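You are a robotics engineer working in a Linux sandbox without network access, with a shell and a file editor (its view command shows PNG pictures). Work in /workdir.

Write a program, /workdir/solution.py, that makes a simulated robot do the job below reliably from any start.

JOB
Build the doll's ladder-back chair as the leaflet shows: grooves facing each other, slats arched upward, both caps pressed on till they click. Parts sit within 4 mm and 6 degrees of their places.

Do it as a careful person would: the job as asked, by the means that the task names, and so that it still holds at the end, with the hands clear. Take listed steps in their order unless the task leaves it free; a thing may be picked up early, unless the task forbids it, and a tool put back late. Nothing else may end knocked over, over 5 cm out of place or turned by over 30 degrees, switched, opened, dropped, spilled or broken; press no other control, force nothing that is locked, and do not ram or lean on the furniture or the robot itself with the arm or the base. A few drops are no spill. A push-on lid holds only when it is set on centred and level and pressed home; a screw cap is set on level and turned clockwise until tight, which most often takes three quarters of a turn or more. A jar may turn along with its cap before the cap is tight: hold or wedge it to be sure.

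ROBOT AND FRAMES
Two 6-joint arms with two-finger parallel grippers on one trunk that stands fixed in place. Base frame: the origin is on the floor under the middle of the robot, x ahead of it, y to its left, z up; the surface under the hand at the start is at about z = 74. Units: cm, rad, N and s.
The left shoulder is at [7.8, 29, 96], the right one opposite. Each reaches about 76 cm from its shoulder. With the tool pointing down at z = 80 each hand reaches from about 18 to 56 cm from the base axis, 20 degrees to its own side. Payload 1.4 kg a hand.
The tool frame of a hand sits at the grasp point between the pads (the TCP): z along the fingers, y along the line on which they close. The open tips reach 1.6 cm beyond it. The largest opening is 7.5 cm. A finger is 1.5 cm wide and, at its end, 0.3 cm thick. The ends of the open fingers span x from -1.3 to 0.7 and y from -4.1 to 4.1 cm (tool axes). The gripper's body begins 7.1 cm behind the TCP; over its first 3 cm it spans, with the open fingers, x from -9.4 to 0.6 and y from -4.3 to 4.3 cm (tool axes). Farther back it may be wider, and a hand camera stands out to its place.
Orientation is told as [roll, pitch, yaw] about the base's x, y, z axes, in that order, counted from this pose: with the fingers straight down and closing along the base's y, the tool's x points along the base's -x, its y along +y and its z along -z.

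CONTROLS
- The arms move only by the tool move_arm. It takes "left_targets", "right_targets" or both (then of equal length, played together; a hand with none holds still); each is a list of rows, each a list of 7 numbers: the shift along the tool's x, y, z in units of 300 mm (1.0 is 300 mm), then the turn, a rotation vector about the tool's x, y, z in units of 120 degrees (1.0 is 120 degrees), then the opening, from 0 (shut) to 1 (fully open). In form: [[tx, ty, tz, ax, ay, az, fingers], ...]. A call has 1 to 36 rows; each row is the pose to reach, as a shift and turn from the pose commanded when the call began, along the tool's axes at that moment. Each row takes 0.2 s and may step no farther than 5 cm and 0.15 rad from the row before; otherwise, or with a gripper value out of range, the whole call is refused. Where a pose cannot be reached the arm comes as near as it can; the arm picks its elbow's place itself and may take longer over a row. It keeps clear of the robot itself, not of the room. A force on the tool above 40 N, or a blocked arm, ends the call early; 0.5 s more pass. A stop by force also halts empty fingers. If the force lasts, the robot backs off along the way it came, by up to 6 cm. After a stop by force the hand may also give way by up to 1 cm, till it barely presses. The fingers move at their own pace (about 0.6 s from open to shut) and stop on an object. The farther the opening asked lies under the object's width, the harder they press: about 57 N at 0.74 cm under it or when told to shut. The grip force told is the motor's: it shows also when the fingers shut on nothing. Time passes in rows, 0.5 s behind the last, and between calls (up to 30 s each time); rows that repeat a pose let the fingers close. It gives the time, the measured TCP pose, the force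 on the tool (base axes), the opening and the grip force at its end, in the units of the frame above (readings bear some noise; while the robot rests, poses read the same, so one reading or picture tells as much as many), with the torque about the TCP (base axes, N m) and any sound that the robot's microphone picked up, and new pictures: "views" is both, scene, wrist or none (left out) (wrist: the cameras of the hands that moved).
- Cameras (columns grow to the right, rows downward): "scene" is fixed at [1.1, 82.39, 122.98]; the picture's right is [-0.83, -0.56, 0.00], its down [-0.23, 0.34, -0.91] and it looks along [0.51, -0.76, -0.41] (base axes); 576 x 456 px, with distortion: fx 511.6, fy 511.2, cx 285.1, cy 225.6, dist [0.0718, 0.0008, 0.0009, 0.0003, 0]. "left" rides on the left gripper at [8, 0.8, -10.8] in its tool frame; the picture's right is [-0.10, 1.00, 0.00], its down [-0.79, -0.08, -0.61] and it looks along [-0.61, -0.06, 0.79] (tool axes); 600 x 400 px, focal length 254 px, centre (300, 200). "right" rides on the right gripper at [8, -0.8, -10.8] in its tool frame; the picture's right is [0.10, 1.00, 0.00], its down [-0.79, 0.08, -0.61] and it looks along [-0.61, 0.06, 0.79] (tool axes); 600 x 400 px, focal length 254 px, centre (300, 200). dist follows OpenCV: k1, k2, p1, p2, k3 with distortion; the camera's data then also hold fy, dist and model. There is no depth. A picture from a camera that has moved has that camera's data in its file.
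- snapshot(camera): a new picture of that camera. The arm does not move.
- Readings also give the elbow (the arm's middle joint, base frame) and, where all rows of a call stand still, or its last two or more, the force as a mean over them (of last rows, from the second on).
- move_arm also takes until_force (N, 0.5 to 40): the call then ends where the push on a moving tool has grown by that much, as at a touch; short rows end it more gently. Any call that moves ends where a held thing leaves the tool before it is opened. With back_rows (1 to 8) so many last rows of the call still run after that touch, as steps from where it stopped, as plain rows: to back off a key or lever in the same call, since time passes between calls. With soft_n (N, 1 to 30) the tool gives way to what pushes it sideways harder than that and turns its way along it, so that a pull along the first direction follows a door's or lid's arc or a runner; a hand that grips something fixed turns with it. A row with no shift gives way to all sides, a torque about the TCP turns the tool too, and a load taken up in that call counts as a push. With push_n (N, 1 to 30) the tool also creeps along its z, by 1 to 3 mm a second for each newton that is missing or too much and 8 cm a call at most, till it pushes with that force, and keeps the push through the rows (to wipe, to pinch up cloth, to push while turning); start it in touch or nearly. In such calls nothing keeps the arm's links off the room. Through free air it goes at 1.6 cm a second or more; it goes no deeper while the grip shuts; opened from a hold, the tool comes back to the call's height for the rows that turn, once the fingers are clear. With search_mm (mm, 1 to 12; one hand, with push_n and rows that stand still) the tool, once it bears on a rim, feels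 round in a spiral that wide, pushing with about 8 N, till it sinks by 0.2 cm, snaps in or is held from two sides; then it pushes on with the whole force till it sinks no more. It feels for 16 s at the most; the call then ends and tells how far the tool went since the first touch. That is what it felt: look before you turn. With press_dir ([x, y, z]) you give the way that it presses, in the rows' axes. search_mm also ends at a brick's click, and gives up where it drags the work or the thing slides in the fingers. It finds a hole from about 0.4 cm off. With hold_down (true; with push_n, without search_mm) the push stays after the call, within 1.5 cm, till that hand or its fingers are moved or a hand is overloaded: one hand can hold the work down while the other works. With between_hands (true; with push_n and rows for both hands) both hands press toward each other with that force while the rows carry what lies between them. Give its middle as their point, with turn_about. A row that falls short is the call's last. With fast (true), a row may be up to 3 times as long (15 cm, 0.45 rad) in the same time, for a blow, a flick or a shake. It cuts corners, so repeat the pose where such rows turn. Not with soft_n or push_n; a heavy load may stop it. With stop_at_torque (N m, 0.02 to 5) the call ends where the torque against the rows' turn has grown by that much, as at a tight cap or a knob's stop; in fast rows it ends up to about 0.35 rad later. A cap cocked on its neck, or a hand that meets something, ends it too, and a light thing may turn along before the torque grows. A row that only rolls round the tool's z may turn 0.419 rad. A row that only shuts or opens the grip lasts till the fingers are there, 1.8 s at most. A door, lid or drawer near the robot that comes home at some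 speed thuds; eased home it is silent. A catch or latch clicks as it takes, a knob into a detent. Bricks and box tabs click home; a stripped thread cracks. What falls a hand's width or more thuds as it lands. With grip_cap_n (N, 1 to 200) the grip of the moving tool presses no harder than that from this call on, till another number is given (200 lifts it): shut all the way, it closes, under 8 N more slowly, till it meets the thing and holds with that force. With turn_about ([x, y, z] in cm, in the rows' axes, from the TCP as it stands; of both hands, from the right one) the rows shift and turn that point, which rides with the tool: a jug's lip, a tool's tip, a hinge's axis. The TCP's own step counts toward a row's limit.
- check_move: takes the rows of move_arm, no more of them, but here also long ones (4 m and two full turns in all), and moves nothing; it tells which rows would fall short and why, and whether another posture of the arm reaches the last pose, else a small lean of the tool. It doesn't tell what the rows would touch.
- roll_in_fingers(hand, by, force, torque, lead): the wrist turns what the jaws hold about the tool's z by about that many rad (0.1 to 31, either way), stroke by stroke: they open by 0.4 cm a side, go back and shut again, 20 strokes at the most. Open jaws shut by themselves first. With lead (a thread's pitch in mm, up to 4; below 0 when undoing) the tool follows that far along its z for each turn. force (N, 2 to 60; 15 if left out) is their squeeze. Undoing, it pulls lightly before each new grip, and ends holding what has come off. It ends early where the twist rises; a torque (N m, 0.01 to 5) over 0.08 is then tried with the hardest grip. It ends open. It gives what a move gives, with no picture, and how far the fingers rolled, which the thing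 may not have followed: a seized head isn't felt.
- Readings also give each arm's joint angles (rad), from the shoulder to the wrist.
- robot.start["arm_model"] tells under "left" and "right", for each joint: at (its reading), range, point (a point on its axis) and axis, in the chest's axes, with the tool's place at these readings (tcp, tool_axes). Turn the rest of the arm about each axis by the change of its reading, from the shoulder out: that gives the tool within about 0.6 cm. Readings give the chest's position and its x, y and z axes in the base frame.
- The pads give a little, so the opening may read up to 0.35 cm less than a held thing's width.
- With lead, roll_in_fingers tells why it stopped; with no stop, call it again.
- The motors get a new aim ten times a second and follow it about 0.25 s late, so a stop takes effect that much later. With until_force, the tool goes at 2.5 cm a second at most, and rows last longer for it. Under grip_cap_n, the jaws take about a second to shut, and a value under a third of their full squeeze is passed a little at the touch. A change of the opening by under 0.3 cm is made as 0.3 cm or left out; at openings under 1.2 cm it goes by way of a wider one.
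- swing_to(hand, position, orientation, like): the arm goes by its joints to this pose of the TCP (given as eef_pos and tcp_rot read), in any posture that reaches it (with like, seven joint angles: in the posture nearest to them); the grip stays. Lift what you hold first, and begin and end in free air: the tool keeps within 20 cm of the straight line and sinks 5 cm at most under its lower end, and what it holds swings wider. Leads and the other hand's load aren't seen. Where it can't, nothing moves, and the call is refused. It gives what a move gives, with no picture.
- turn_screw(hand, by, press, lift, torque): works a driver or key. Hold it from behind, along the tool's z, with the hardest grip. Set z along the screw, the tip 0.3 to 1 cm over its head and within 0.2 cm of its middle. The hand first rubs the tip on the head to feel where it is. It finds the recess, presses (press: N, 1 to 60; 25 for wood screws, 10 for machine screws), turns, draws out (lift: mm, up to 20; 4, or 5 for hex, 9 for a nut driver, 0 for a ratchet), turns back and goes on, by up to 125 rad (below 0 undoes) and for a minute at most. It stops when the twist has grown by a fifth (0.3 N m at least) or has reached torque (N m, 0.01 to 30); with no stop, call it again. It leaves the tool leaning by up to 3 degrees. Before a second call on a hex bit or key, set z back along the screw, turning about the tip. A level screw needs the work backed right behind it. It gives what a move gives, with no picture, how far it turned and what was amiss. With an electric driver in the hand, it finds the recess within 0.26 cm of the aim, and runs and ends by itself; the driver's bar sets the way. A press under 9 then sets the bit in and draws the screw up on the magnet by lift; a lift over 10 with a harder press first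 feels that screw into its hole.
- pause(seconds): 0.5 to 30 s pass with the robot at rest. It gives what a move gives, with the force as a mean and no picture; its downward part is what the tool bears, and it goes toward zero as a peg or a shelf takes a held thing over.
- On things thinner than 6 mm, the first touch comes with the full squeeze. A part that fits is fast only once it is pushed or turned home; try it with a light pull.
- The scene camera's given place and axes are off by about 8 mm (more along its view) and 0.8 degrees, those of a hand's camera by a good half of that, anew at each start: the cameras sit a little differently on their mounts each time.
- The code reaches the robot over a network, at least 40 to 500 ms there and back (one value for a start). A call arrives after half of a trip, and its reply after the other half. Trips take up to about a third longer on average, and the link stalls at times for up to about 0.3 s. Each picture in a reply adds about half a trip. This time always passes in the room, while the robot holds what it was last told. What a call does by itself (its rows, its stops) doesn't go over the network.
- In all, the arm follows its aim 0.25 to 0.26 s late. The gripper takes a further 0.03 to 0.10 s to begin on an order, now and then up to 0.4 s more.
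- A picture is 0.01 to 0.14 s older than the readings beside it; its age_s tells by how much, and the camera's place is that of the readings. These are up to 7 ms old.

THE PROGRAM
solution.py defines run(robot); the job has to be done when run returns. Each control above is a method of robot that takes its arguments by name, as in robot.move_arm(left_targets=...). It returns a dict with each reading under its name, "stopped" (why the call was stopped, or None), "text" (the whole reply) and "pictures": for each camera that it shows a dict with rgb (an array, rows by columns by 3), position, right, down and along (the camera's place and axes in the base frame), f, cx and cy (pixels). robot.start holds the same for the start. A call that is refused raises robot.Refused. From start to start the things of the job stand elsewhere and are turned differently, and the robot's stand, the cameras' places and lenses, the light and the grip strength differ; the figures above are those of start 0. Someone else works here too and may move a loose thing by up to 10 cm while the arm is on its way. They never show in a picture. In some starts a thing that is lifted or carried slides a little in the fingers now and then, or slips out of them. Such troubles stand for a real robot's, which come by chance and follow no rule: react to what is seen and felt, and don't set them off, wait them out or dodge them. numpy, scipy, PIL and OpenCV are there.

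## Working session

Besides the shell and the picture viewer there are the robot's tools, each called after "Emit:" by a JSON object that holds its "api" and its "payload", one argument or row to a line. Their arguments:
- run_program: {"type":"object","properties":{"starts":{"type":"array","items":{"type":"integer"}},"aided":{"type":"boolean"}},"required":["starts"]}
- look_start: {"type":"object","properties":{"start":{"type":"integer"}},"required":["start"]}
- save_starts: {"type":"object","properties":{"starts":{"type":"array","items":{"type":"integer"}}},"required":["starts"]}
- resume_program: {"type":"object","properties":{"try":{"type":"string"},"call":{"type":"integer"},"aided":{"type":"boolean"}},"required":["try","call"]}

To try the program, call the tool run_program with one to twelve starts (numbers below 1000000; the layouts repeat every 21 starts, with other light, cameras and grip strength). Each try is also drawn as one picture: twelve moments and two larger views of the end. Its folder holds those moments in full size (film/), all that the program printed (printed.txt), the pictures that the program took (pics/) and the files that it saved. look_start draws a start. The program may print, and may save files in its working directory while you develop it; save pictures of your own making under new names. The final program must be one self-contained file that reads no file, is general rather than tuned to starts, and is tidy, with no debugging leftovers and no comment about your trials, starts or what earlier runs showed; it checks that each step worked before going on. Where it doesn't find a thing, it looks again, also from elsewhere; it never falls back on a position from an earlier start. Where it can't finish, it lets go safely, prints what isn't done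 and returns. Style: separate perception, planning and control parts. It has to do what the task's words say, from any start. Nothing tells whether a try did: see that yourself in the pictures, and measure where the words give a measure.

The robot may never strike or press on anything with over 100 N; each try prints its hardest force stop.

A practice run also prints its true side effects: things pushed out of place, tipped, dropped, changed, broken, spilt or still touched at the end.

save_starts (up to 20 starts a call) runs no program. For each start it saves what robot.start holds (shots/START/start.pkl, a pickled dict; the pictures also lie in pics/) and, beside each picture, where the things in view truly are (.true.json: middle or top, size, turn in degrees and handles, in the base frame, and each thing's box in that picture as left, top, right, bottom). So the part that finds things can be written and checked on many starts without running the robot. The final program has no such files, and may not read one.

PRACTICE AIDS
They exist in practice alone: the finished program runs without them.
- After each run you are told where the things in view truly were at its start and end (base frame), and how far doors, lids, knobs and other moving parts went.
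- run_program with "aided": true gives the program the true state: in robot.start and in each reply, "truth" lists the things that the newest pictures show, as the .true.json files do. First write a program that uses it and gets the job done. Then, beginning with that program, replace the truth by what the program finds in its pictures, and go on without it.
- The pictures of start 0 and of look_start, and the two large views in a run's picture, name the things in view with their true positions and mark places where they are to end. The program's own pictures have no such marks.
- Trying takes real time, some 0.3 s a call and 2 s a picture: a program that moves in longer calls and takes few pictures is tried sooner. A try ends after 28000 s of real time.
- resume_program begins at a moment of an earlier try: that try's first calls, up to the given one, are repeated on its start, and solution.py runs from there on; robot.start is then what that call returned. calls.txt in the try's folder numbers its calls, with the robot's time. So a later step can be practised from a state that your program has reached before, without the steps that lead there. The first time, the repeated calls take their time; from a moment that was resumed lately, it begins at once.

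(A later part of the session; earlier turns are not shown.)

```bash
cd /workdir; cat src/p3b_planner.py src/p4_control.py
```

```text
# The tool's pose in the part's frame, the width held, the opening beforehand, how much it is disliked,
# and how far the shutting fingers lean the part over.
Grasp = namedtuple('Grasp', 'T width opening cost lean', defaults=[np.eye(4)])


def tips_at(point, yaw, pitch):
    """The tool's pose with the lowest corner of the fingertips at the height of a point, and centred over it."""
    return tool_pose(np.add(point, 0.6 * abs(np.sin(np.radians(pitch))) * Z), yaw, pitch) @ shift(z=-1.6)


def grasps_for(kind):
    """The grasps from above, by which a part is put in and pressed home."""
    if kind == 'frame':
        rims = [((m * 4.43, -0.7), 90, 1.15) for m in (-1, 1)] + [((0, -3.97), 0, 0.8), ((0, 3.26), 0, 2.22)]
        return [Grasp(tips_at((*spot, RECESS_Z + 0.06), yaw + flip, pitch), width, width + 2.2, abs(pitch - 14) / 20)
                for spot, yaw, width in rims for flip in (0, 180) for pitch in (8, 20, 32)]
    if kind == 'post':
        return [Grasp(tool_pose((0, 0, 10.2), yaw, pitch), 1.5, 4.2, abs(pitch - 34) / 12 + (yaw != 180))
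                for yaw in (0, 90, 180, 270) for pitch in (34, 42, 50)]
    if kind == 'slat':
        return [Grasp(way @ tips_at((0.5, 0, 1.8), 0, pitch), 0.4, 2.6, pitch / 20 + abs(lean) / 2, turn(X, lean))
                for way in EITHER_WAY for pitch in (15, 22, 29, 36, 43) for lean in (0, -6, 6, -12, 12)]
    if kind == 'cap':
        return [Grasp(tool_pose(BALL_Z * Z, yaw, pitch) @ shift(x=0.15, z=-0.6), 1.85, 4.0, abs(pitch - 25) / 20)
                for yaw in range(0, 360, 20) for pitch in (15, 25, 35, 45)]
    return [Grasp(way @ tips_at((0, 0, 0.75), 0, pitch), 5.5, 7.5, abs(pitch - 10) / 20)
            for way in EITHER_WAY for pitch in (-20, -10, 0, 10, 20, 30)]


def side_grasps_for(kind):
    """The grasps by which a part that lies on its side is taken up."""
    if kind == 'cap':
        return [Grasp(tool_pose(BALL_Z * Z, yaw, pitch) @ shift(x=0.15, z=-1.0), 1.85, 4.0, 2 + pitch / 30)
                for yaw in range(0, 360, 20) for pitch in (70, 80, 90, 100)]
    if kind == 'post':
        spots = [roll @ shift(z=height) @ turn(Y, 90) @ way for roll in turned(90) for height in (3.2, 5) for way in EITHER_WAY]
        width, depth, most_lean = 1.5, 0.55, 15
    elif kind == 'slat':
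        flank = shift(1.9, 0, slat_band(1.9).mean()) @ turn(Y, 28)
        spots = [way @ flank @ turn(X, face) for way in EITHER_WAY for face in (-90, 90)]
        width, depth, most_lean = 1.1, 0.2, 8
    else:
        return []
    return [Grasp(spot @ tips_at(-depth * Z, 0, pitch), width, width + 1.8, abs(pitch) / 15 + abs(lean) / 4,
                  spot @ turn(X, lean) @ inverse(spot))
            for spot in spots for pitch in (-15, 0, 15, 30) for lean in (0, -most_lean, most_lean)]


def held_from_above(part):
    return tilt(part.T) > 120


def pokes_at(point):
    """The ways of setting the shut fingertips on a point of a part."""
    return [Grasp(tips_at(point, yaw, pitch), 0.0, 0.0, pitch / 30) for yaw in (0, 90, 180, 270) for pitch in (10, 25, 40)]


class Mating:
    """A point of a held part and the opening in the chair that it has to enter.

    `attitude` is the part's turn relative to the frame; `mouth` is a point of the part `host`.
    """

    def __init__(self, part, tip, attitude, host, mouth):
        self.part, self.tip, self.attitude = part, np.array(tip, float), attitude
        self.host, self.mouth = host, mouth

    @property
    def opening(self):
        """The opening's pose, level and turned as the chair is."""
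        return shift(*apply(self.host.world, self.mouth)) @ turn(Z, heading(self.host.lineage[-1].world[:3, 0]))

    @property
    def offset(self):
        return apply(inverse(self.opening) @ self.part.world, self.tip)

    def tool(self, x=0.0, y=0.0, z=0.0):
        """The pose of the tool that gives the tip this offset from the opening."""
        return self.opening @ shift(x, y, z) @ self.attitude @ shift(*-self.tip) @ inverse(self.part.T)


class Planner:
    """Chooses places, grasps, viewpoints and paths that are in reach and clear of things."""

    ROOM_TO_WORK, ROOM_TO_PASS = 1.0, 2.6
    TRUNK = corners([9], range(-12, 13, 4), range(80, 130, 4))

    def __init__(self, start, scene):
        self.scene = scene
        self.arms = {side: Kinematics(start, side) for side in SIDES}

    def as_read(self, side, tcp):
        """What the readings will say when the tool truly is at a pose."""
        hand = self.scene.hands[side]
        return tcp @ hand.read.seen_from(hand.tcp)

    def slack(self, side, *poses):
        return min(self.arms[side].slack(self.as_read(side, tcp)) for tcp in poses) - 0.05

    def forearm(self, side, tcp):
        """Points on the arm's middle line, from the elbow to the wrist."""
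        arm = self.arms[side]
        elbow, hinge, wrist = (F[:3, 3] for F in arm.frames(arm.joints(tcp))[2:5])
        return np.vstack([np.linspace(elbow, hinge, 8), np.linspace(hinge, wrist, 3)])

    def obstacles(self, side, with_other_hand=True):
        """Points on all that a hand could run into, and the extra berth that each one gets."""
        other = self.scene.hands[other_side(side)]
        groups = [(self.TRUNK, 0.0)]
        groups += [(apply(thing.world, thing.shape.skin), 0.0) for thing in self.scene.known()
                   if not thing.held or (with_other_hand and other.tcp in thing.lineage)]
        if with_other_hand:
            groups += [(apply(node.world, node.shape.skin), 2.0) for node in other.fingers + [other.palm]]
            groups.append((self.forearm(other_side(side), other.tcp.world), 6.0))
        return np.vstack([points for points, _ in groups]), np.concatenate([np.full(len(p), berth) for p, berth in groups])

    def clearance(self, side, tcp, obstacles, width=None, loaded=False):
        """The room round a hand at a pose. Fingers and their load need 1 cm less, which is credited to them."""
        hand, (points, berths) = self.scene.hands[side], obstacles
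        width = hand.width if width is None else width
        bodies = [(tcp, hand.palm.shape, 0.0)]
        bodies += [(tcp @ shift(y=m * width / 2), finger.shape, 1.0) for m, finger in zip((-1, 1), hand.fingers)]
        if loaded:
            bodies += [(tcp @ thing.seen_from(hand.tcp), thing.shape, 1.0) for thing in self.scene.family(hand.tcp)]
        room = (cdist(self.forearm(side, tcp), points) - berths).min() - 4.5
        for T, shape, credit in bodies:
            vertices, local = apply(T, shape.vertices), apply(inverse(T), points)
            room = min(room, credit + (vertices[:, 2] - self.scene.ground(vertices)).min())
            near = np.linalg.norm(local - shape.centre, axis=1) < shape.radius + berths + 4
            if near.any():
                room = min(room, credit + (shape.distance(local[near]) - berths[near]).min())
        return min(room, 4.0)

    def _through(self, side, stops):
        """Closely spaced poses along straight lines in joint space."""
        arm, poses = self.arms[side], []
        error = inverse(self.as_read(side, np.eye(4)))
        joints = [arm.joints(self.as_read(side, stop)) for stop in stops]
        joints[1:-1] = [arm.within_range(q) for q in joints[1:-1]]
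        for a, b in zip(joints, joints[1:]):
            distance, angle = gap(arm.tcp(a), arm.tcp(b))
            count = int(np.ceil(max(distance / 2.2, angle / 5.5, np.abs(b - a).max() / 0.12)))
            poses += [arm.tcp(q) @ error for q in np.linspace(a, b, count + 1)[1:]]
        return poses or [stops[-1]]

    def path(self, side, goal, width=None):
        """Poses that take a hand and its load to a goal, over or round what is in the way."""
        hand, obstacles = self.scene.hands[side], self.obstacles(side)
        start, width = hand.tcp.world, max(hand.width, width or 0.0)
        ends = [(T[:3, 3], self.clearance(side, T, obstacles, width, True)) for T in (start, goal)]

        def shortfall(T):
            needed = min([self.ROOM_TO_PASS] + [room - 0.4 + 0.1 * np.linalg.norm(T[:3, 3] - at) for at, room in ends])
            return needed - self.clearance(side, T, obstacles, width, True)

        def drawn_back(T, level, back):
            inward = unit(np.r_[self.arms[side].base[:2] - T[:2, 3], 0])
            return shift(*(back * inward + max(0.0, level - T[2, 3]) * Z)) @ T

        low, high = sorted([start[2, 3], goal[2, 3]])
        routes = [[start, goal]]
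        for level, back in itertools.product([low + 4, low + 9] + list(np.arange(high, 117, 4)), (0, 7, 14)):
            tops = [drawn_back(T, level, back) for T in (start, goal)]
            routes += [[start, *tops, goal], [start, raised(start, 3), *tops, raised(goal, 3), goal]][:1 + bool(back)]
        routes.sort(key=lambda stops: sum(gap(a, b)[0] for a, b in zip(stops, stops[1:])))
        best, least = None, 1.0
        for stops in routes:
            poses, worst = self._through(side, stops), 0.0
            for T in poses:
                worst = max(worst, shortfall(T))
                if worst >= least:
                    break
            else:
                best, least = poses, worst
                if worst == 0:
                    break
        if best is None:
            raise Trouble(f'the {side} hand has no free way')
        return best

    def lookout(self, side, number=0):
        """Poses high over a hand's own side from which it overlooks the table; the first is its resting place."""
        x, y, z, yaw, pitch = [(28, 26, 104, -6, 13), (30, 38, 102, 14, 0), (30, 17, 103, 5, 0), (37, 22, 103, 15, 26)][number]
        m = 1 if side == 'left' else -1
        return tool_pose((x, m * y, z), m * yaw, pitch)

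    def viewpoint(self, side, points, elevation, across=None):
        """A pose from which a shut hand's camera sees the points and the chair, as square to the heading `across` as may be."""
        hand, target = self.scene.hands[side], np.mean(points, 0)
        obstacles, outward = self.obstacles(side), self.arms[side].outward(target)
        blockers = [node for node in self.scene.blockers() if node.parent is not hand.tcp]
        seat = apply(self.scene.frame.world, corners((-5, 5), (-4, 4), [SEAT_Z]))
        options = []
        for bearing, dip, distance, aside, above in itertools.product(
                outward + np.arange(-75, 76, 12.5), elevation + np.array([-10, 0, 12]), (16, 19, 22, 26), (-30, 0, 30), (2, 14, 26)):
            eye = target - distance * (turn(Z, bearing) @ turn(Y, dip))[:3, 0]
            tcp = tool_pose(eye, bearing + aside, 52 + above - dip) @ shift(*-hand.camera.T[:3, 3])
            cost = distance + abs(dip - elevation) / 5 + abs(bearing + aside - outward) / 25 + np.linalg.norm(eye - hand.camera.position) / 20
            if aside or above > 10:
                options.append((cost + (0 if across is None else 14 * abs(np.cos(np.radians(bearing - across)))), eye, tcp))
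        best, least = self.lookout(side), np.inf
        for cost, eye, tcp in sorted(options, key=lambda option: option[0]):
            if cost < least and self.slack(side, tcp) > 0.05 and eye[0] > 17:
                x, y, depth = apply(inverse(tcp @ hand.camera.T), seat).T
                cost += 25 * hidden(eye, points, blockers).mean() + 8 * np.mean((abs(x) > 1.1 * depth) | (abs(y) > 0.72 * depth))
                if cost < least and self.clearance(side, tcp, obstacles, 0.0) > 3.2:
                    best, least = tcp, cost
        return best

    def site(self):
        """A free spot between the boards where both arms can work on the chair; where it stands, if that is nearly as good."""
        spots = corners(np.arange(33, 45, 0.5), np.arange(-14, 14.1, 0.5), [TABLE_Z])
        cost = np.hypot(spots[:, 0] - 35.5, spots[:, 1] - 1) / 2
        for thing in self.scene.known():
            if self.scene.frame not in thing.lineage and not thing.held:
                room = thing.shape.distance(apply(inverse(thing.world), spots + 0.5 * Z))
                cost += 6 * np.maximum(0, 8.5 - room) + (thing.kind != 'board') * 0.5 * np.maximum(0, 13 - room)
        here = np.r_[self.scene.frame.position[:2], TABLE_Z]
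        nearby = cost[np.linalg.norm(spots - here, axis=1) < 1.5]
        return here if nearby.min(initial=np.inf) < cost.min() + 1.5 else spots[cost.argmin()]

    def chair_heading(self, spot, for_posts):
        """For the posts the chair faces the robot; later its back lies in line with the left arm."""
        out = (spot - self.arms['left'].base)[:2]
        return -90.0 if for_posts else heading(out) + np.degrees(np.arcsin(SOCKET_Y / np.linalg.norm(out)))

    def strain(self, side, tcp, leeway=0.0):
        """Grows as a pose nears the joints' ends, lies far out or leans out of the arm's plane; infinite out of reach."""
        arm, slack = self.arms[side], self.slack(side, tcp, raised(tcp, 5)) + leeway
        if slack <= 0:
            return np.inf
        return 0.2 / (slack + 0.05) + np.linalg.norm(tcp[:2, 3] - arm.base[:2]) / 15 + abs(arm.joints(tcp)[4])

    def pick_cost(self, side, part, grasp, obstacles):
        """How awkward it is to take a part so; infinite if it can't be done."""
        tcp = part.world @ grasp.lean @ grasp.T
        strain = self.strain(side, tcp) if tcp[2, 2] < -0.5 else np.inf
        if strain == np.inf or self.clearance(side, raised(tcp, 0.3), obstacles, grasp.opening) < self.ROOM_TO_WORK:
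            return np.inf
        room_above = self.clearance(side, raised(tcp, 2.5), obstacles, grasp.opening)
        return grasp.cost + strain + 2 * max(0, 2.2 - room_above) + 3 * abs(tcp[2, 1])

    def picks(self, part, grasps):
        """The cost, hand and grasp of each way in which an empty hand can take a part, the easiest first."""
        options = []
        for side, hand in self.scene.hands.items():
            if not self.scene.family(hand.tcp):
                obstacles = self.obstacles(side, False)
                options += [(self.pick_cost(side, part, grasp, obstacles), side, grasp) for grasp in grasps]
        return sorted((option for option in options if option[0] < np.inf), key=lambda option: option[0])

    def best_place(self, side, grasp, places, leeway=0.0):
        """The cost and number of the place to which a hand most easily brings what it holds so."""
        obstacles = self.obstacles(side, False)
        for strain, number in sorted((self.strain(side, place @ grasp.T, leeway / 10), n) for n, place in enumerate(places)):
            if strain < np.inf and self.clearance(side, places[number] @ grasp.T, obstacles, grasp.width + 0.8) > self.ROOM_TO_WORK - leeway:
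                return 2 * strain, number
        return np.inf, None

    def transfer(self, part, grasps, places):
        """The best hand and grasp to take a part to one of the places; None if there is none."""
        best, least = None, np.inf
        for cost, side, grasp in self.picks(part, grasps):
            cost += self.best_place(side, grasp, places)[0] if cost + 4 < least else np.inf
            if cost < least:
                best, least = (side, grasp), cost
        return best

    def _room_between(self, giver, held, grasp):
        """The room between two hands on one part."""
        giving, taking = self.scene.hands[giver], self.scene.hands[other_side(giver)]
        points = np.vstack([apply(held @ node.T, node.shape.skin) for node in giving.fingers + [giving.palm]])
        points = apply(inverse(grasp.T), points)
        rooms = [finger.shape.distance(points - m * width / 2 * Y).min()
                 for m, finger in zip((-1, 1), taking.fingers) for width in (grasp.width, grasp.opening)]
        return min(rooms + [taking.palm.shape.distance(points).min() - 1])

    def meeting(self, giver, part, grasps):
        """Where one hand can hold out a part for the other: the giver's pose and the taker's grasp, or None."""
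        taker, held, options = other_side(giver), inverse(part.T), []
        grasps = [grasp for grasp in grasps if gap(grasp.lean, np.eye(4))[1] < 1 and self._room_between(giver, held, grasp) > 0.45]
        m = 1 if taker == 'left' else -1
        for _ in range(6000 * bool(grasps)):
            grasp = grasps[self.scene.random.integers(len(grasps))]
            *position, yaw, pitch, roll = self.scene.random.uniform((30, -22, 88, -20, 0, -100), (55, 22, 112, 110, 85, 100))
            taking = tool_pose(position, -m * yaw, pitch) @ turn(Z, roll)
            giving = taking @ inverse(grasp.T) @ held
            cost = self.strain(giver, giving) if giving[2, 2] < 0.2 else np.inf
            if cost < np.inf:
                cost += self.strain(taker, taking) + self.strain(taker, taking @ shift(z=-5)) + grasp.cost + position[2] / 8
                options.append((cost, giving, taking, grasp))
        obstacles = self.obstacles(giver, False)
        for cost, giving, taking, grasp in sorted(options, key=lambda option: option[0]):
            ends = ((giver, giving), (taker, taking), (taker, taking @ shift(z=-5)))
            if cost < np.inf and min(self.clearance(side, tcp, obstacles, grasp.opening, True) for side, tcp in ends) > 3.5 \
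                    and cdist(self.forearm(giver, giving), self.forearm(taker, taking)).min() > 14:
                return giving, grasp
        return None

    def resting_place(self, side, part):
        """A pose in which a hand lays its part on a free bit of the table, as low as may be."""
        obstacles, options = self.obstacles(side, False), []
        for x, y, pitch in itertools.product(range(32, 54, 3), range(-45, 46, 3), (-15, 0, 15, 25)):
            tcp = tool_pose((x, y, 0), self.arms[side].outward((x, y)), pitch)
            vertices = apply(tcp @ part.T, part.shape.vertices)
            tcp = raised(tcp, (self.scene.ground(vertices) - vertices[:, 2]).max())
            strain = self.strain(side, tcp)
            if strain < np.inf:
                room = self.clearance(side, raised(tcp, 1.5), obstacles, loaded=True)
                options.append((strain + 3 * apply(tcp @ part.T, part.shape.centre)[2] - 10 * room, tcp))
        return min(options, key=lambda option: option[0])[1]

    @staticmethod
    def slide(start, spot, angle, share=1.0):
        """A thing's pose on its level way to a spot while it turns by an angle."""
        return shift(*share * (spot - start[:3, 3])) @ about(start[:3, 3], turn(Z, share * angle)) @ start

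    def shove(self, part, grasps, goal):
        """The hand, grasp and turn that bring a part to a goal's spot, turned as far toward the goal as one grasp can."""
        wanted, options = heading((goal @ inverse(part.world))[:3, 0]), []
        for cost, side, grasp in self.picks(part, grasps):
            obstacles = self.obstacles(side, False)
            for whole in (wanted, wanted - np.copysign(360, wanted)):
                for angle in np.linspace(whole, 0, 2 + int(abs(whole) / 15)):
                    way = [self.slide(part.world, goal[:3, 3], angle, share) @ grasp.T for share in (1, 0.8, 0.6, 0.4, 0.2)]
                    if all(self.strain(side, tcp) < np.inf for tcp in way) \
                            and self.clearance(side, raised(way[0], 1), obstacles, grasp.opening) > 0.9:
                        left_over = abs(whole - angle)
                        options.append((cost + 5 * (left_over > 0) + left_over / 20, side, grasp, angle))
                        break
        if not options:
            raise Trouble(f'no hand can take the {part.kind} as it lies')
        return min(options, key=lambda option: option[0])[1:]


# =============================================================================
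# Control
# =============================================================================

class Arm:
    """Drives one soft-jointed arm. Goals are true poses of the tool, as the scene estimates them."""

    WIDEST = 7.5
    RUN_UP = np.array([0.018, 0.028, 0.02, 0.025, 0.022, 0.025])

    def __init__(self, robot, side, planner):
        self.robot, self.side, self.planner = robot, side, planner
        self.scene, self.model = planner.scene, planner.arms[side]
        self.hand = self.scene.hands[side]
        self.reply = robot.start
        self.aim = self.hand.read.T         # the commanded pose
        self.opening = self.WIDEST          # the commanded opening
        self.clicked = False                # whether something was heard to click home
        self.lead = np.zeros(6)             # how far the joints' aims lie ahead of where they come to rest

    @property
    def tcp(self):
        return self.hand.tcp.world

    @property
    def load(self):
        return next((thing for thing in self.scene.things if thing.parent is self.hand.tcp), None)

    @property
    def empty(self):
        return self.hand.width < 0.15

    @property  #DEV
    def force(self):  #DEV
        return np.array(self.reply.get(self.side + '_mean force', self.reply[self.side + '_contact_force']))  #DEV
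  #DEV
    def _play(self, aims, openings=None, **options):
        """Runs through commanded poses, one each 0.2 s unless a step is too long for that."""
        rows, last = [], self.aim
        for aim, opening in zip(aims, [self.opening] * len(aims) if openings is None else openings):
            distance, angle = gap(last, aim)
            count = int(max(distance / 4.5, angle / 8)) + 1
            rows += [(between(last, aim, (k + 1) / count), opening) for k in range(count)]
            last = aim
        while rows:
            batch = list(itertools.takewhile(lambda row: gap(self.aim, row[0])[1] < 115, rows[:36]))
            rows = rows[len(batch):]
            units = np.repeat([30, np.radians(120)], 3)
            targets = [np.r_[to_twist(inverse(self.aim) @ aim) / units, opening / self.WIDEST].tolist() for aim, opening in batch]
            self.reply = self.robot.move_arm(**{self.side + '_targets': targets}, **options)
            self.scene.follow(self.reply, self.side)
            self.aim, self.opening = batch[-1]
            self.clicked |= bool(re.search(r'heard:.*(snap|click)', self.reply['text']))
            if self.reply['stopped']:
                self.aim = self.hand.read.T
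                raise Trouble(self.reply['stopped'])
            if self.load and self.empty:
                raise Trouble(f'the {self.load.kind} has slipped out')

    def _joints_for(self, tcp):
        return self.model.joints(self.planner.as_read(self.side, tcp)) + self.lead

    def _aims(self, joints):
        return [self.model.tcp(np.clip(q, self.model.low + 0.015, self.model.high - 0.015)) for q in joints]

    def follow(self, poses, opening=None):
        self.opening = self.opening if opening is None else opening
        self._play(self._aims([self._joints_for(T) for T in poses + poses[-1:]]))

    def travel(self, goal, opening=None):
        """Goes to a goal on a path that is clear."""
        self.follow(self.planner.path(self.side, goal, opening), opening)

    def glide(self, goal, step=0.5):
        """Goes straight to a goal."""
        start, end = self.model.joints(self.aim), self._joints_for(goal)
        distance, angle = gap(self.aim, self.model.tcp(end))
        shares = np.linspace(0, 1, int(max(distance, angle / 3) / step) + 2)[1:]
        line = [self.model.joints(between(self.model.tcp(start), self.model.tcp(end), share)) for share in shares]
        self._play(self._aims(line + [end]))

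    def settle(self, goal, trust=1.0, up=Z):
        """Comes down on a goal with every joint from the same side as ever, so that friction and play repeat.

        What the joints then still trail by is learnt, as far as `trust` says.
        """
        end = self._joints_for(goal)
        above = self._joints_for(shift(*up) @ goal) - end
        sense = np.where(np.abs(above) > 1e-3, np.sign(above), 1)
        sense[4] = -1
        run_up = sense * np.maximum(np.abs(above), self.RUN_UP)
        top = self.model.tcp(end + run_up)
        way_up = [between(self.aim, top, share) for share in np.linspace(0, 1, int(gap(self.aim, top)[0]) + 2)[1:]]
        self._play(self._aims([self.model.joints(T) for T in way_up] + [end + k * run_up for k in (1, 0.7, 0.4, 0.2, 0.07, 0, 0)]))
        self.lead += trust * (self.model.joints(self.aim) - self.model.joints(self.hand.read.T) - self.lead)

    def press(self, point, *stages):
        """Leans on what the tool touches at a point. Each stage is a pose of the tool and the force to push with there."""
        joints = [self.model.joints(self.aim)]
        for goal, force in stages:
            end = self._joints_for(goal)
            end = end + self.model.give(end, force, point)
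            joints += list(np.linspace(joints[-1], end, int(np.abs(end - joints[-1]).max() / 0.012) + 2)[1:])
        self._play(self._aims(joints[1:] + joints[-1:]))

    def grip(self, width):
        """Shuts the fingers, slowly till they are about to touch."""
        openings = list(np.arange(width + 0.1, self.opening - 0.3, 0.5)[::-1]) + [0.0] * 2
        self._play([self.aim] * len(openings), openings)

    def open(self, opening):
        self._play([self.aim] * 2, [opening] * 2)

    def snapshot(self):
        self.scene.see(self.side, self.robot.snapshot(camera=self.side)['pictures'][self.side])
```

```bash
cd /workdir; cat src/p5_handling.py
```

```text
class Handler:
    """What the two arms can do together: look for things, take them, pass them on and put them in."""

    def __init__(self, robot):
        self.scene = Scene(robot.start)
        self.planner = Planner(robot.start, self.scene)
        self.arms = {side: Arm(robot, side, self.planner) for side in SIDES}
        self.frame = self.scene.frame

    def other(self, arm):
        return self.arms[other_side(arm.side)]

    # ---- Looking

    def look(self, arms=None, things=None):
        """Takes pictures and updates the scene. Returns the things that are not where they were thought to be."""
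        for arm in arms or self.arms.values():
            if arm.side not in self.scene.views:
                arm.snapshot()
        astray = self.scene.track(things or self.scene.known())
        if astray: DBG('astray', [t.kind for t in astray], *self.scene.report)  #DEV
        return astray

    def observe(self, arm, touched=0.0):
        """Looks at the part in a hand and at the chair with both cameras; a touch may have shifted them."""
        scene = self.scene
        scene.loosen(self.frame, touched * spread(0, 0, 0.04, 0.6, 0.6))
        scene.loosen(arm.hand.tcp, touched * loose(0.1, 0.5))
        for thing in [self.frame, arm.load] + scene.fitted(scene.posts):
            scene.jolt(thing, touched)
        return self.look(things=scene.family(self.frame) + [arm.load]) & {self.frame, arm.load}

    def verify(self, arm, touched=0.0):
        for thing in self.observe(arm, touched):
            raise Trouble(f'the {thing.kind} is not where it was')

    def search(self, wanted, goals, least):
        """Takes each hand to a goal and looks from there for the wanted things. Tells whether all are known then."""
        scene = self.scene
        for arm in self.arms.values():
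            self.reach(arm, goals(arm), 0.0)
        for thing in self.look() & set(wanted + scene.boards):
            if not thing.held:
                scene.forget(thing)
        for thing in wanted:
            if not thing.known and thing.parent is None and (scene.boards[0].known or thing is scene.boards[0]):
                demand = min(least, scene.SURE_MATCH) if thing.kind in ('board', 'frame') else least
                found = scene.find(thing, 14, demand) or scene.find(thing, np.inf, demand)
                DBG('find', thing.kind, found, thing.centre, heading(thing.world[:3, 0]), tilt(thing.world))
        return all(thing.known for thing in wanted)

    def survey(self, wanted):
        """Looks over the table, from more places and with less demand if need be, till the wanted things are found."""
        planner = self.planner

        def close_by(arm):
            missed = next(thing for thing in wanted if not thing.known)
            if arm.load or missed.centre[2] < TABLE_Z:
                return planner.lookout(arm.side)
            return planner.viewpoint(arm.side, np.r_[missed.centre[:2], TABLE_Z + 1.5] + circle(4, 0, 6), 55)

        lookouts = [lambda arm, number=number: planner.lookout(arm.side, number) for number in range(4)]
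        for least, goals in itertools.product((0.57, 0.48), lookouts[:1] + [close_by] + lookouts[1:]):
            if self.search(wanted, goals, least):
                return
        raise Trouble('could not find the ' + ', '.join(thing.kind for thing in wanted if not thing.known))

    def watch(self, worker, points, elevation):
        """Brings the idle hand's camera to where it sees the points from the side."""
        arm = self.other(worker)
        across = heading(np.mean(points, 0) - worker.hand.camera.position)
        arm.travel(self.planner.viewpoint(arm.side, points, elevation, across), 0.0)

    # ---- Taking and putting down

    def rest(self, arm):
        goal = self.planner.lookout(arm.side)
        if gap(arm.tcp, goal)[0] > 4:
            arm.travel(goal)

    def reach(self, arm, goal, opening=None):
        """Takes a hand to a goal; the other one steps back first if it is in the way."""
        planner = self.planner
        rooms = [planner.clearance(arm.side, T, planner.obstacles(arm.side, both), opening, True)
                 for T in (goal, between(arm.tcp, goal, 0.5)) for both in (True, False)]
        if any(shared < min(alone, planner.ROOM_TO_PASS) for shared, alone in (rooms[:2], rooms[2:])):
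            self.rest(self.other(arm))
        arm.travel(goal, opening)

    def approach(self, arm, part, grasp):
        """Steers a hand by sight to just short of a grasp. Tells whether the part was still there."""
        scene, T = self.scene, grasp.lean @ grasp.T
        up = -(part.world @ T)[:3, 2] if part.held else Z

        def short_by(distance):
            return shift(*distance * up) @ part.world @ T

        rise = 4.5 if part.held else part.vertices[:, 2].max() + 3.2 - short_by(0)[2, 3]
        if part.held:
            arm.travel(short_by(rise + 1), grasp.opening)
        else:
            self.reach(arm, short_by(rise + 1), grasp.opening)
            scene.jolt(part.lineage[-1])
        arm.settle(short_by(rise), up=up)
        for _ in range(5):
            if part in self.look([arm]):
                return False
            miss = np.abs(to_twist(inverse(short_by(0.4)) @ arm.tcp)[:3])
            DBG('approach', part.kind, tw(inverse(short_by(0.4)) @ arm.tcp), *scene.report)
            if (miss < (0.22, 0.12, 0.22)).all():
                break
            arm.settle(short_by(0.4), 0.7, up)
        return True

    def pick(self, arm, part, grasp, lift):
        """Takes a part from where it rests, or out of the other hand."""
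        scene, giver = self.scene, self.other(arm) if part.held else None
        if not self.approach(arm, part, grasp):
            if not part.held:
                scene.decoys.append(part.centre)
                scene.forget(part)
            raise Trouble(f'the {part.kind} is not where it was')
        goal = part.world @ grasp.lean @ grasp.T
        tip = apply(goal, 1.6 * Z)
        arm.glide(raised(goal, -0.25 * (tip[2] < scene.ground(tip) + 0.25)), 0.2)
        off = to_twist(inverse(goal) @ arm.tcp) * (1, 0, 1, 0, 1, 0)
        arm.grip(grasp.width)
        DBG('grip', arm.hand.width, arm.force, off)
        if abs(arm.hand.width - grasp.width) > 0.35 or arm.empty:
            arm.open(grasp.opening)
            raise Trouble(f'the fingers did not close on the {part.kind}')
        scene.put(part, arm.hand.tcp, inverse(grasp.T @ from_twist(off)), scene.IN_HAND, arm.tcp)
        if giver:
            giver.open(giver.hand.width + 1.0)
            giver.glide(giver.tcp @ shift(z=-5), 1.0)
            self.rest(giver)
        elif lift:
            arm.glide(raised(arm.tcp, lift + 1.3))

    def hand_over(self, giver, targets):
        """Passes a part to the other hand, if possible so that it can then go to one of the targets."""
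        planner, part, taker = self.planner, giver.load, self.other(giver)
        grasps = grasps_for(part.kind)
        useful = [grasp for grasp in grasps if planner.best_place(taker.side, grasp, targets)[1] is not None]
        meeting = planner.meeting(giver.side, part, useful) or planner.meeting(giver.side, part, grasps + side_grasps_for(part.kind))
        if meeting is None:
            self.lay_down(giver)
            raise Trouble(f'the {part.kind} has to be taken anew')
        DBG('hand over', giver.side, meeting[0][:3, 3], planner.arms[giver.side].joints(meeting[0]), tw(meeting[1].T))
        self.rest(taker)
        giver.travel(meeting[0])
        self.scene.jolt(part, 3)
        self.look([giver])
        self.pick(taker, part, meeting[1], 0)

    def take(self, part, targets, lift):
        """Gets a part into a hand that can bring it to one of the targets. Gives that arm and the target's number."""
        planner, side_grasps = self.planner, side_grasps_for(part.kind)
        for _ in range(7):
            arm = next((arm for arm in self.arms.values() if arm.load is part), None)
            if arm:
                number = planner.best_place(arm.side, Grasp(inverse(part.T), arm.hand.width, 0, 0), targets, 0.5)[1]
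                if number is not None and (held_from_above(part) or part.kind == 'cap'):
                    return arm, number
                self.hand_over(arm, targets)
            elif choice := planner.transfer(part, grasps_for(part.kind) + side_grasps * (part.kind == 'cap'), targets):
                DBG(part.kind, choice[0], tw(choice[1].T), tilt(choice[1].lean))
                self.pick(self.arms[choice[0]], part, choice[1], lift)
            elif not (picks := planner.picks(part, side_grasps)):
                raise Trouble(f'no hand can take the {part.kind} as it lies')
            elif part.kind == 'cap':
                angle = planner.arms[picks[0][1]].outward(part.position) - heading(part.world[:3, 2])
                self.shove(part, side_grasps, about(part.centre, turn(Z, angle)) @ part.world)
            else:
                self.pick(self.arms[picks[0][1]], part, picks[0][2], lift)
        raise Trouble(f'no hand gets a good hold of the {part.kind}')

    def let_go(self, arm, parent, T, doubt, room=2.0):
        part = arm.load
        self.scene.put(part, parent, T, doubt)
        arm.open(min(arm.hand.width + room, arm.WIDEST))

    def shove(self, part, grasps, goal):
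        """Carries a thing low over the table to a goal's spot, and turns it toward the goal."""
        side, grasp, angle = self.planner.shove(part, grasps, goal)
        DBG('shove', side, grasp.T[:3, 3], angle, goal[:2, 3])
        arm, slide, rest = self.arms[side], self.planner.slide, part.world

        def set_down(T):
            return slide(rest, np.r_[T[:2, 3], rest[2, 3]], heading((T @ inverse(rest))[:3, 0]))

        self.pick(arm, part, grasp, 1.0)
        self.rest(self.other(arm))
        count = int(max(gap(rest, goal)[0] / 1.2, abs(angle) / 5)) + 2
        way = [slide(set_down(part.world), goal[:3, 3], angle, share) @ inverse(part.T) for share in np.linspace(0, 1, count)]
        arm.follow([raised(T, 1.8) for T in way])
        arm.settle(raised(way[-1], 0.8))
        arm.glide(raised(way[-1], -0.1), 0.25)
        self.let_go(arm, None, set_down(part.world), spread())
        self.scene.jolt(part, 1.5)
        arm.glide(raised(arm.tcp, 4), 1.0)
        if part in self.look([arm]):
            raise Trouble(f'the {part.kind} is not where it was put')

    def lay_down(self, arm):
        """Leaves the part in a hand on a free bit of the table."""
        part = arm.load
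        goal = self.planner.resting_place(arm.side, part)
        self.reach(arm, raised(goal, 3))
        arm.settle(raised(goal, 1.5))
        arm.glide(goal, 0.25)
        self.let_go(arm, None, part.world, spread())
        self.scene.forget(part)
        arm.glide(raised(arm.tcp, 6), 1.0)

    # ---- Putting in

    def offer(self, arm, mating, elevation):
        """Carries a part to above its opening and sets the other hand to watch."""
        self.look([arm], [mating.part])
        self.reach(arm, mating.tool(z=3.5))
        self.watch(arm, apply(mating.opening, corners((-0.5, 0.5), (-0.5, 0.5), (0.1, 1.5))), elevation)
        arm.settle(mating.tool(z=2.4))
        self.scene.jolt(mating.part, 3)
        self.scene.jolt(self.frame)
        self.look()
        DBG('offer', mating.offset, tw(mating.part.T), *self.scene.report)
        self.verify(arm)
        arm.settle(mating.tool(z=1.0), 0.6)
        self.verify(arm, 0.3)
        DBG('offer', mating.offset, *self.scene.report)

    def engage(self, arm, matings, wiggle=0.0):
        """Lowers a part till each of its points in turn has entered its opening, and tries anew where one lands on a rim."""
        for attempt in range(14):
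            arm.settle(matings[0].tool(z=0.45), 0.35)
            self.verify(arm, 1.0 if attempt else 0.3)
            DBG('hover', matings[0].offset, tw(inverse(matings[0].tool()) @ arm.tcp)[3:], min(self.scene.report, key=lambda r: r[3:]))
            if np.abs(matings[0].offset[:2]).max() > 0.22:
                continue
            for mating, depth in zip(matings, (0.5, 0.7)):
                heights = np.arange(0.3, -depth, -0.035 if wiggle else -0.2)
                arm.follow([mating.tool(wiggle * np.sin(1.1 * k), wiggle * np.cos(1.45 * k), z) for k, z in enumerate(heights)]
                           + [mating.tool(z=-depth)])
                self.verify(arm, 1.0)
                DBG('DOWN', mating.offset, arm.force, min(self.scene.report, key=lambda r: r[3:]))
                if mating.offset[2] > -0.2 or np.abs(mating.offset[:2]).max() > 0.45:
                    break
            else:
                return
        raise Trouble(f'the {arm.load.kind} does not go in')
```

```bash
cd /workdir; cat src/p6_job.py; cat dev/wrap.py dev/build.sh dev/show.py
```

```text
# =============================================================================
# The job
# =============================================================================

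class Builder(Handler):
    """Carries out the leaflet's steps and checks each of them."""

    PATIENCE = 6            # setbacks before it gives up
    NEAR, SQUARE = 0.3, 4.0  # how close to its place a part has to be seen

    def __init__(self, robot):
        super().__init__(robot)
        self.done = []

    def to_do(self):
        """The parts that are not yet done, in the leaflet's order; of like ones, any that is under way comes first."""
        scene = self.scene
        return [part for parts in (scene.posts, scene.slats, scene.caps, [scene.pad])
                for part in sorted(parts, key=lambda part: (not part.held, not scene.fitted([part]), part.parent is not None))
                if part not in self.done]

    def sits(self, part):
        distance, angle = self.scene.misfit(part)
        DBG('sits', part.kind, distance, angle, *self.scene.report)
        return distance < self.NEAR and angle < self.SQUARE

    def place_chair(self, for_posts):
        """Sets the chair where both arms can work on it."""
        for _ in range(5):
            spot = self.planner.site()
            goal = shift(*spot) @ turn(Z, self.planner.chair_heading(spot, for_posts))
            distance, angle = gap(self.frame.world, goal)
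            if distance < 1.5 and angle < (20 if self.done else 8):
                return
            self.shove(self.frame, grasps_for('frame'), goal)
        raise Trouble('the chair does not come to stand where it should')

    def withdraw(self, arm, way):
        """Takes an opened hand away from the chair and looks how that stands."""
        scene = self.scene
        arm.glide(shift(*way) @ arm.tcp, 1.2)
        scene.put(self.frame, None, on_table(self.frame.world), flat(0.4, 3))
        for post in scene.fitted(scene.posts):
            scene.jolt(post)
        return self.look()

    def fit_post(self, post):
        inside, places = bool(self.scene.fitted([post])), [place for _, place in self.scene.places(post)]
        arm, number = self.take(post, [self.frame.world @ place for place in places], 0 if inside else 3.0)
        place = places[number]
        mating = Mating(post, (0, 0, 0), pose(place[:3, :3], 0), self.frame, place[:3, 3] + TENON * Z)
        if not inside:
            self.offer(arm, mating, 35)
            self.engage(arm, [mating], 0.3)
        for force in (2, 5, 9, 14):
            arm.press(post.position, (mating.tool(z=-TENON), -force * Z))
            self.observe(arm, 1.0)
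            DBG('seat', mating.offset, arm.force)
            if mating.offset[2] < 0.12 - TENON:
                break
        if self.scene.fitted(self.scene.posts) and not inside:
            self.swing_chair(arm)
        self.let_go(arm, self.frame, place, spread(0.02, 0.02, 0.2, 0.7, 0.7, 1.5), 2.8)
        if post in self.withdraw(arm, 8.5 * Z) or not self.sits(post):
            raise Trouble('the post is not home in its socket')

    def swing_chair(self, arm):
        """Turns the chair for the slats, by the post in hand."""
        start, spot = on_table(self.frame.world), self.planner.site()
        angle = wrap(self.planner.chair_heading(spot, False) - heading(start[:3, 0]))
        self.rest(self.other(arm))
        hold = inverse(start) @ arm.tcp
        arm.follow([self.planner.slide(start, spot, angle, share) @ hold for share in np.linspace(0, 1, 16)])
        self.scene.put(self.frame, None, on_table(arm.tcp @ inverse(hold)), flat(0.6, 3))

    def face_chair(self):
        """Brings the right hand's camera square before the chair's back."""
        back = apply(self.frame.world, [apply(rung, (x, -1, 2)) for rung in RUNGS for x in (-2.5, 2.5)])
        self.reach(self.arms['right'], self.planner.viewpoint('right', back, 25, heading(self.frame.world[:3, 0])), 0.0)
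        return back

    def fit_slat(self, slat):
        scene = self.scene
        if scene.fitted([slat]):
            self.face_chair()
        else:
            self.thread_slat(slat)
        for _ in range(3):
            slat.known = False
            self.look()
            if scene.choose(slat, scene.in_grooves(slat))[0] < scene.FAIR_MATCH:
                scene.forget(slat)
                raise Trouble('the slat is not in the grooves')
            if self.sits(slat):
                return
            self.push_home(slat, slat_band(0)[1] * Z)
            self.face_chair()
        raise Trouble('the slat sticks in the grooves')

    def thread_slat(self, slat):
        """Enters a slat's ends into the grooves, one after the other, and slides it down as far as the hand can follow."""
        scene, rung = self.scene, self.scene.places(slat)[0][1]
        arm, number = self.take(slat, [self.frame.world @ GROOVES_TOP @ way for way in EITHER_WAY], 2.0)
        way = EITHER_WAY[number]
        ahead = int(np.sign((way @ inverse(slat.T))[0, 2]))
        matings = []
        for m in (ahead, -ahead):
            post, = (post for post in scene.posts if post.T[0, 3] * m > 0)
            matings.append(Mating(slat, apply(way, m * SLAT_END * X), turn(Y, 6 * ahead) @ way, post, (0.72, 0, POST_TOP)))
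        self.offer(arm, matings[0], 25)
        self.engage(arm, matings)
        sliding = Mating(slat, (0, 0, 0), way, self.frame, GROOVES_TOP[:3, 3])
        obstacles = self.planner.obstacles(arm.side, False)
        depths = np.linspace(1.0, GROOVES_TOP[2, 3] - rung[2, 3], 30)
        depth = max([1.0, *itertools.takewhile(lambda d: self.planner.clearance(arm.side, sliding.tool(z=-d), obstacles) > 1.3, depths)])
        arm.glide(sliding.tool(z=-1.0))
        arm.glide(sliding.tool(z=-depth))
        self.observe(arm, 1.0)
        DBG('slid', depth, sliding.offset, arm.force)
        self.let_go(arm, self.frame, rung @ way, spread(0.05, 0.05, 0.1, 0.7, 0.7, 0.7), 1.6)
        slat.known = False
        self.withdraw(arm, (depth + 1.5) * Z)

    def push_home(self, part, point):
        """Pushes a part in the chair down to its place with the shut fingertips."""
        host, place = self.scene.places(part)[0]
        part.known = False
        choice = self.planner.transfer(part, pokes_at(point), [host.world @ place])
        part.known = True
        if choice is None:
            raise Trouble(f'no hand gets at the {part.kind}')
        arm, poke = self.arms[choice[0]], choice[1]
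        DBG('poke', arm.side, tw(poke.T))
        self.approach(arm, part, poke)
        start, goal = arm.tcp, raised(host.world @ place @ poke.T, -0.4)
        arm.glide(goal, 0.3)
        arm.press(apply(goal, 1.6 * Z), (goal, -3 * Z))
        part.known = False
        self.withdraw(arm, start[:3, 3] + 2 * Z - arm.tcp[:3, 3])

    def fit_cap(self, cap):
        inside, places = bool(self.scene.fitted([cap])), self.scene.places(cap)
        arm, number = self.take(cap, [post.world @ place for post, place in places], 0 if inside else 2.0)
        post, place = places[number]
        mating = Mating(cap, (0, 0, 0), turn(Z, heading((post.T @ place)[:3, 0])), post, PIN_TOP * Z)
        if not inside:
            self.offer(arm, mating, 15)
            self.engage(arm, [mating])
        arm.clicked = False
        for force in (4, 8, 12, 15, 18, 22, 26, 30) if held_from_above(cap) else ():
            arm.press(cap.position, (mating.tool(z=POST_TOP - PIN_TOP), -force * Z))
            if arm.clicked:
                break
            self.observe(arm, 1.0)
            DBG('press', force, mating.offset, arm.force, tilt(cap.seen_from(post)), tilt(self.frame.world))
        arm.press(cap.position, (mating.tool(z=POST_TOP - PIN_TOP), 0 * Z))
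        self.let_go(arm, post, place, spread(0.03, 0.03, 0.1, 1, 1))
        if cap in self.withdraw(arm, 4 * Z):
            raise Trouble('the cap is not on its pin')
        if not arm.clicked:
            raise Trouble('the cap has yet to be pressed home')

    def fit_pad(self, pad):
        front, lean = (0, RECESS_Y[0] + 0.3, SEAT_Z), turn(X, 15)
        arm, number = self.take(pad, [self.frame.world @ shift(*front) @ lean @ shift(y=PAD_Y) @ way for way in EITHER_WAY], 2.0)
        way = EITHER_WAY[number]
        mating = Mating(pad, apply(way, -PAD_Y * Y), lean @ way, self.frame, front)
        self.offer(arm, mating, 40)
        self.engage(arm, [mating], 0.2)
        arm.glide(mating.tool(y=-0.35, z=-0.4), 0.15)
        start, forward = arm.tcp, -mating.opening[:3, 1]
        self.let_go(arm, self.frame, SEAT @ way, spread(0.05, 0.1, 0.2, 4, 1, 1), 0.8)
        self.scene.loosen(self.frame, flat(0.4, 3))  #DEV
        self.look()  #DEV
        DBG('placed', tw(inverse(SEAT @ way) @ pad.T), *self.scene.report)
        arm.follow([shift(*0.5 * forward) @ start], arm.WIDEST)
        arm.glide(shift(*(0.7 * forward - 0.8 * Z)) @ start, 0.2)
        arm.glide(shift(*(1.4 * forward - 0.8 * Z)) @ start, 0.15)
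        arm.glide(shift(*(0.8 * forward - 0.6 * Z)) @ start, 0.3)
        self.scene.put(pad, self.frame, SEAT @ way, spread(0.15, 0.15, 0.2, 4, 3, 2))
        if pad in self.withdraw(arm, -4 * arm.tcp[:3, 2]) or not self.sits(pad):
            raise Trouble('the pad does not lie flat in the seat')

    def inspect(self):
        """Looks the chair over from two sides, with the hands off it."""
        self.watch(self.arms['right'], self.face_chair(), 30)
        for part in self.done:
            self.scene.loosen(part, loose(0.1, 1))
        astray = self.look()
        for part in self.done:
            if part in astray or (part.kind != 'cap' and not self.sits(part)):
                self.done.remove(part)
                raise Trouble(f'the {part.kind} has left its place')

    def back_off(self):
        """After a setback: notes what the hands have lost, and lifts them clear."""
        for arm in self.arms.values():
            if arm.load and (arm.empty or 'left the tool' in (arm.reply['stopped'] or '')):
                self.scene.forget(arm.load)
            if arm.load is self.frame:
                self.lay_down(arm)
            if self.planner.clearance(arm.side, arm.tcp, self.planner.obstacles(arm.side, False), loaded=True) < 3.0:
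                arm.glide(raised(arm.tcp, 4), 1.0)

    def work(self):
        """Goes on from wherever the job stands till it is finished."""
        scene = self.scene
        steps = {'post': self.fit_post, 'slat': self.fit_slat, 'cap': self.fit_cap, 'pad': self.fit_pad}
        self.survey(scene.boards + [self.frame] + self.to_do())
        while self.to_do():
            part = self.to_do()[0]
            self.place_chair(part.kind == 'post')
            steps[part.kind](part)
            self.done.append(part)
        self.inspect()

    def build(self):
        self.scene.calibrate()
        for setbacks in range(self.PATIENCE):
            try:
                if setbacks:
                    self.back_off()
                self.work()
                break
            except Trouble as trouble:
                DBG('TROUBLE', trouble)
                print(f'Setback: {trouble}.')
        for arm in self.arms.values():
            self.rest(arm)
        print('Not done: ' + ', '.join(part.kind for part in self.to_do()) + '.' if self.to_do() else 'The chair is built.')


def run(robot):
    Builder(robot).build()


# ---- development wrapper
import pickle, time, traceback, re, os
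np.set_printoptions(precision=2, suppress=True, linewidth=200)
def tw(T):
    t=to_twist(T); t[3:]=np.degrees(t[3:]); return t
def dump_state(b):
    sc=b.scene; idx=lambda n: None if n is None else (sc.nodes.index(n) if n in sc.nodes else 'keep')
    return dict(cov=sc.covariance.astype(np.float64), nodes=[(idx(n.parent),n.T,n.known) for n in sc.nodes],
        hands={h:(x.read.T,x.width) for h,x in sc.hands.items()}, arms={h:(a.aim,a.opening,a.lead.copy()) for h,a in b.arms.items()},
        extra={k:v for k,v in vars(b).items() if isinstance(v,(int,float,np.ndarray))}, done=[sc.nodes.index(n) for n in getattr(b,'done',[])])
def load_state(b,s):
    sc=b.scene; sc.covariance=s['cov'].copy(); sc.views={}
    for n,(p,T,k) in zip(sc.nodes,s['nodes']):
        if p!='keep': n.parent=None if p is None else sc.nodes[p]
        n.T,n.known=T,k
    for h,(T,w) in s['hands'].items(): sc.hands[h].read.T=T; sc.hands[h].open_to(w)
    for h,(aim,o,l) in s['arms'].items(): b.arms[h].aim,b.arms[h].opening,b.arms[h].lead=aim,o,l.copy()
    vars(b).update(s['extra']); b.done=[sc.nodes[i] for i in s['done']]
class Rec:
    def __init__(self,robot):
        self.robot=robot; self.start=robot.start; self.Refused=robot.Refused; self.log=[dict(name='start',r=robot.start,state=None)]; self.b=None
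    def __getattr__(self,name):
        def f(**kw):
            if self.b: self.log[-1]['state']=dump_state(self.b)
            r=getattr(self.robot,name)(**kw)
            self.log.append(dict(name=name,kw=kw,r=r,state=None,stack=[x.name for x in traceback.extract_stack() if x.filename==f.__code__.co_filename][1:-1]))
            odd=[x for x in r['text'].split('\n') if not re.match(r'(time_s|left_|right_|chest|taken|stops so far|\w+ joints allow|truth)',x)]
            if odd: DBG('   ',' | '.join(odd)[:300])
            return r
        return f
REC=None
def DBG(*a): print('[%d]'%(len(REC.log)-1 if REC else 0),*[round(x,2) if isinstance(x,float) else x for x in a],file=open('dbg.txt','a'))
_init=Builder.__init__
def _init2(self,robot):
    _init(self,robot); robot.b=self
Builder.__init__=_init2
def resumed(robot,run,call):
    log=pickle.load(open(f'/workdir/runs/{run}/log.pkl','rb')); now=robot.start
    robot.start=log[0]['r']; b=Builder(robot); load_state(b,log[call]['state']); robot.log=log[:call+1]
    for l in robot.log[1:]: l['r'].pop('pictures',0)
    return b
_run=globals().get('run')
def run(robot):
    global REC
    REC=Rec(robot); t0=time.time()
    try: (globals().get('main') or _run)(REC)
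    except Exception: DBG(traceback.format_exc()); print(traceback.format_exc()[-200:])
    finally:
        if REC.b: REC.log[-1]['state']=dump_state(REC.b)
        pickle.dump(REC.log,open('log.pkl','wb')); print('calls',len(REC.log),'pics',sum(l['name']=='snapshot' for l in REC.log),'wall %.0f cpu %.0f'%(time.time()-t0,time.process_time()))
#!/bin/bash
# build.sh            -> clean;  build.sh dev [experiment] -> with recorder
cd /workdir
if [ "$1" = dev ]; then cat src/p*.py dev/wrap.py $2 > solution.py; else cat src/p*.py | grep -v '#DEV' | grep -v '^ *DBG(' > solution.py; fi
python -m py_compile solution.py && wc -l solution.py
from lib import *
# show.py run cols scale [crop=node:radius] calls...
log=load(sys.argv[1]); cols=int(sys.argv[2]); s=float(sys.argv[3]); ims=[]; crop=None; plain=False
for a in sys.argv[4:]:
    if a=='plain': plain=True; continue
    if a.startswith('crop='): crop=a[5:].split(':') if a[5:] else None; continue
    i=int(a); j=i
    while j+1<len(log) and log[j+1]['name']=='snapshot': j+=1
    b=at(log,i,state=j); sc=b.scene; h=list(log[i]['r']['pictures'])[0]
    c=None if not crop else (apply(sc.things[int(crop[0])].world,[float(x) for x in crop[2:5]] or [0,0,0]),int(crop[1]))
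    ims.append(overlay(sc,sc.views[h],things=[] if plain else None,s=s,crop=c,label=f'{i} {h}'))
sheet('../tmp/a.png',ims,cols)
```

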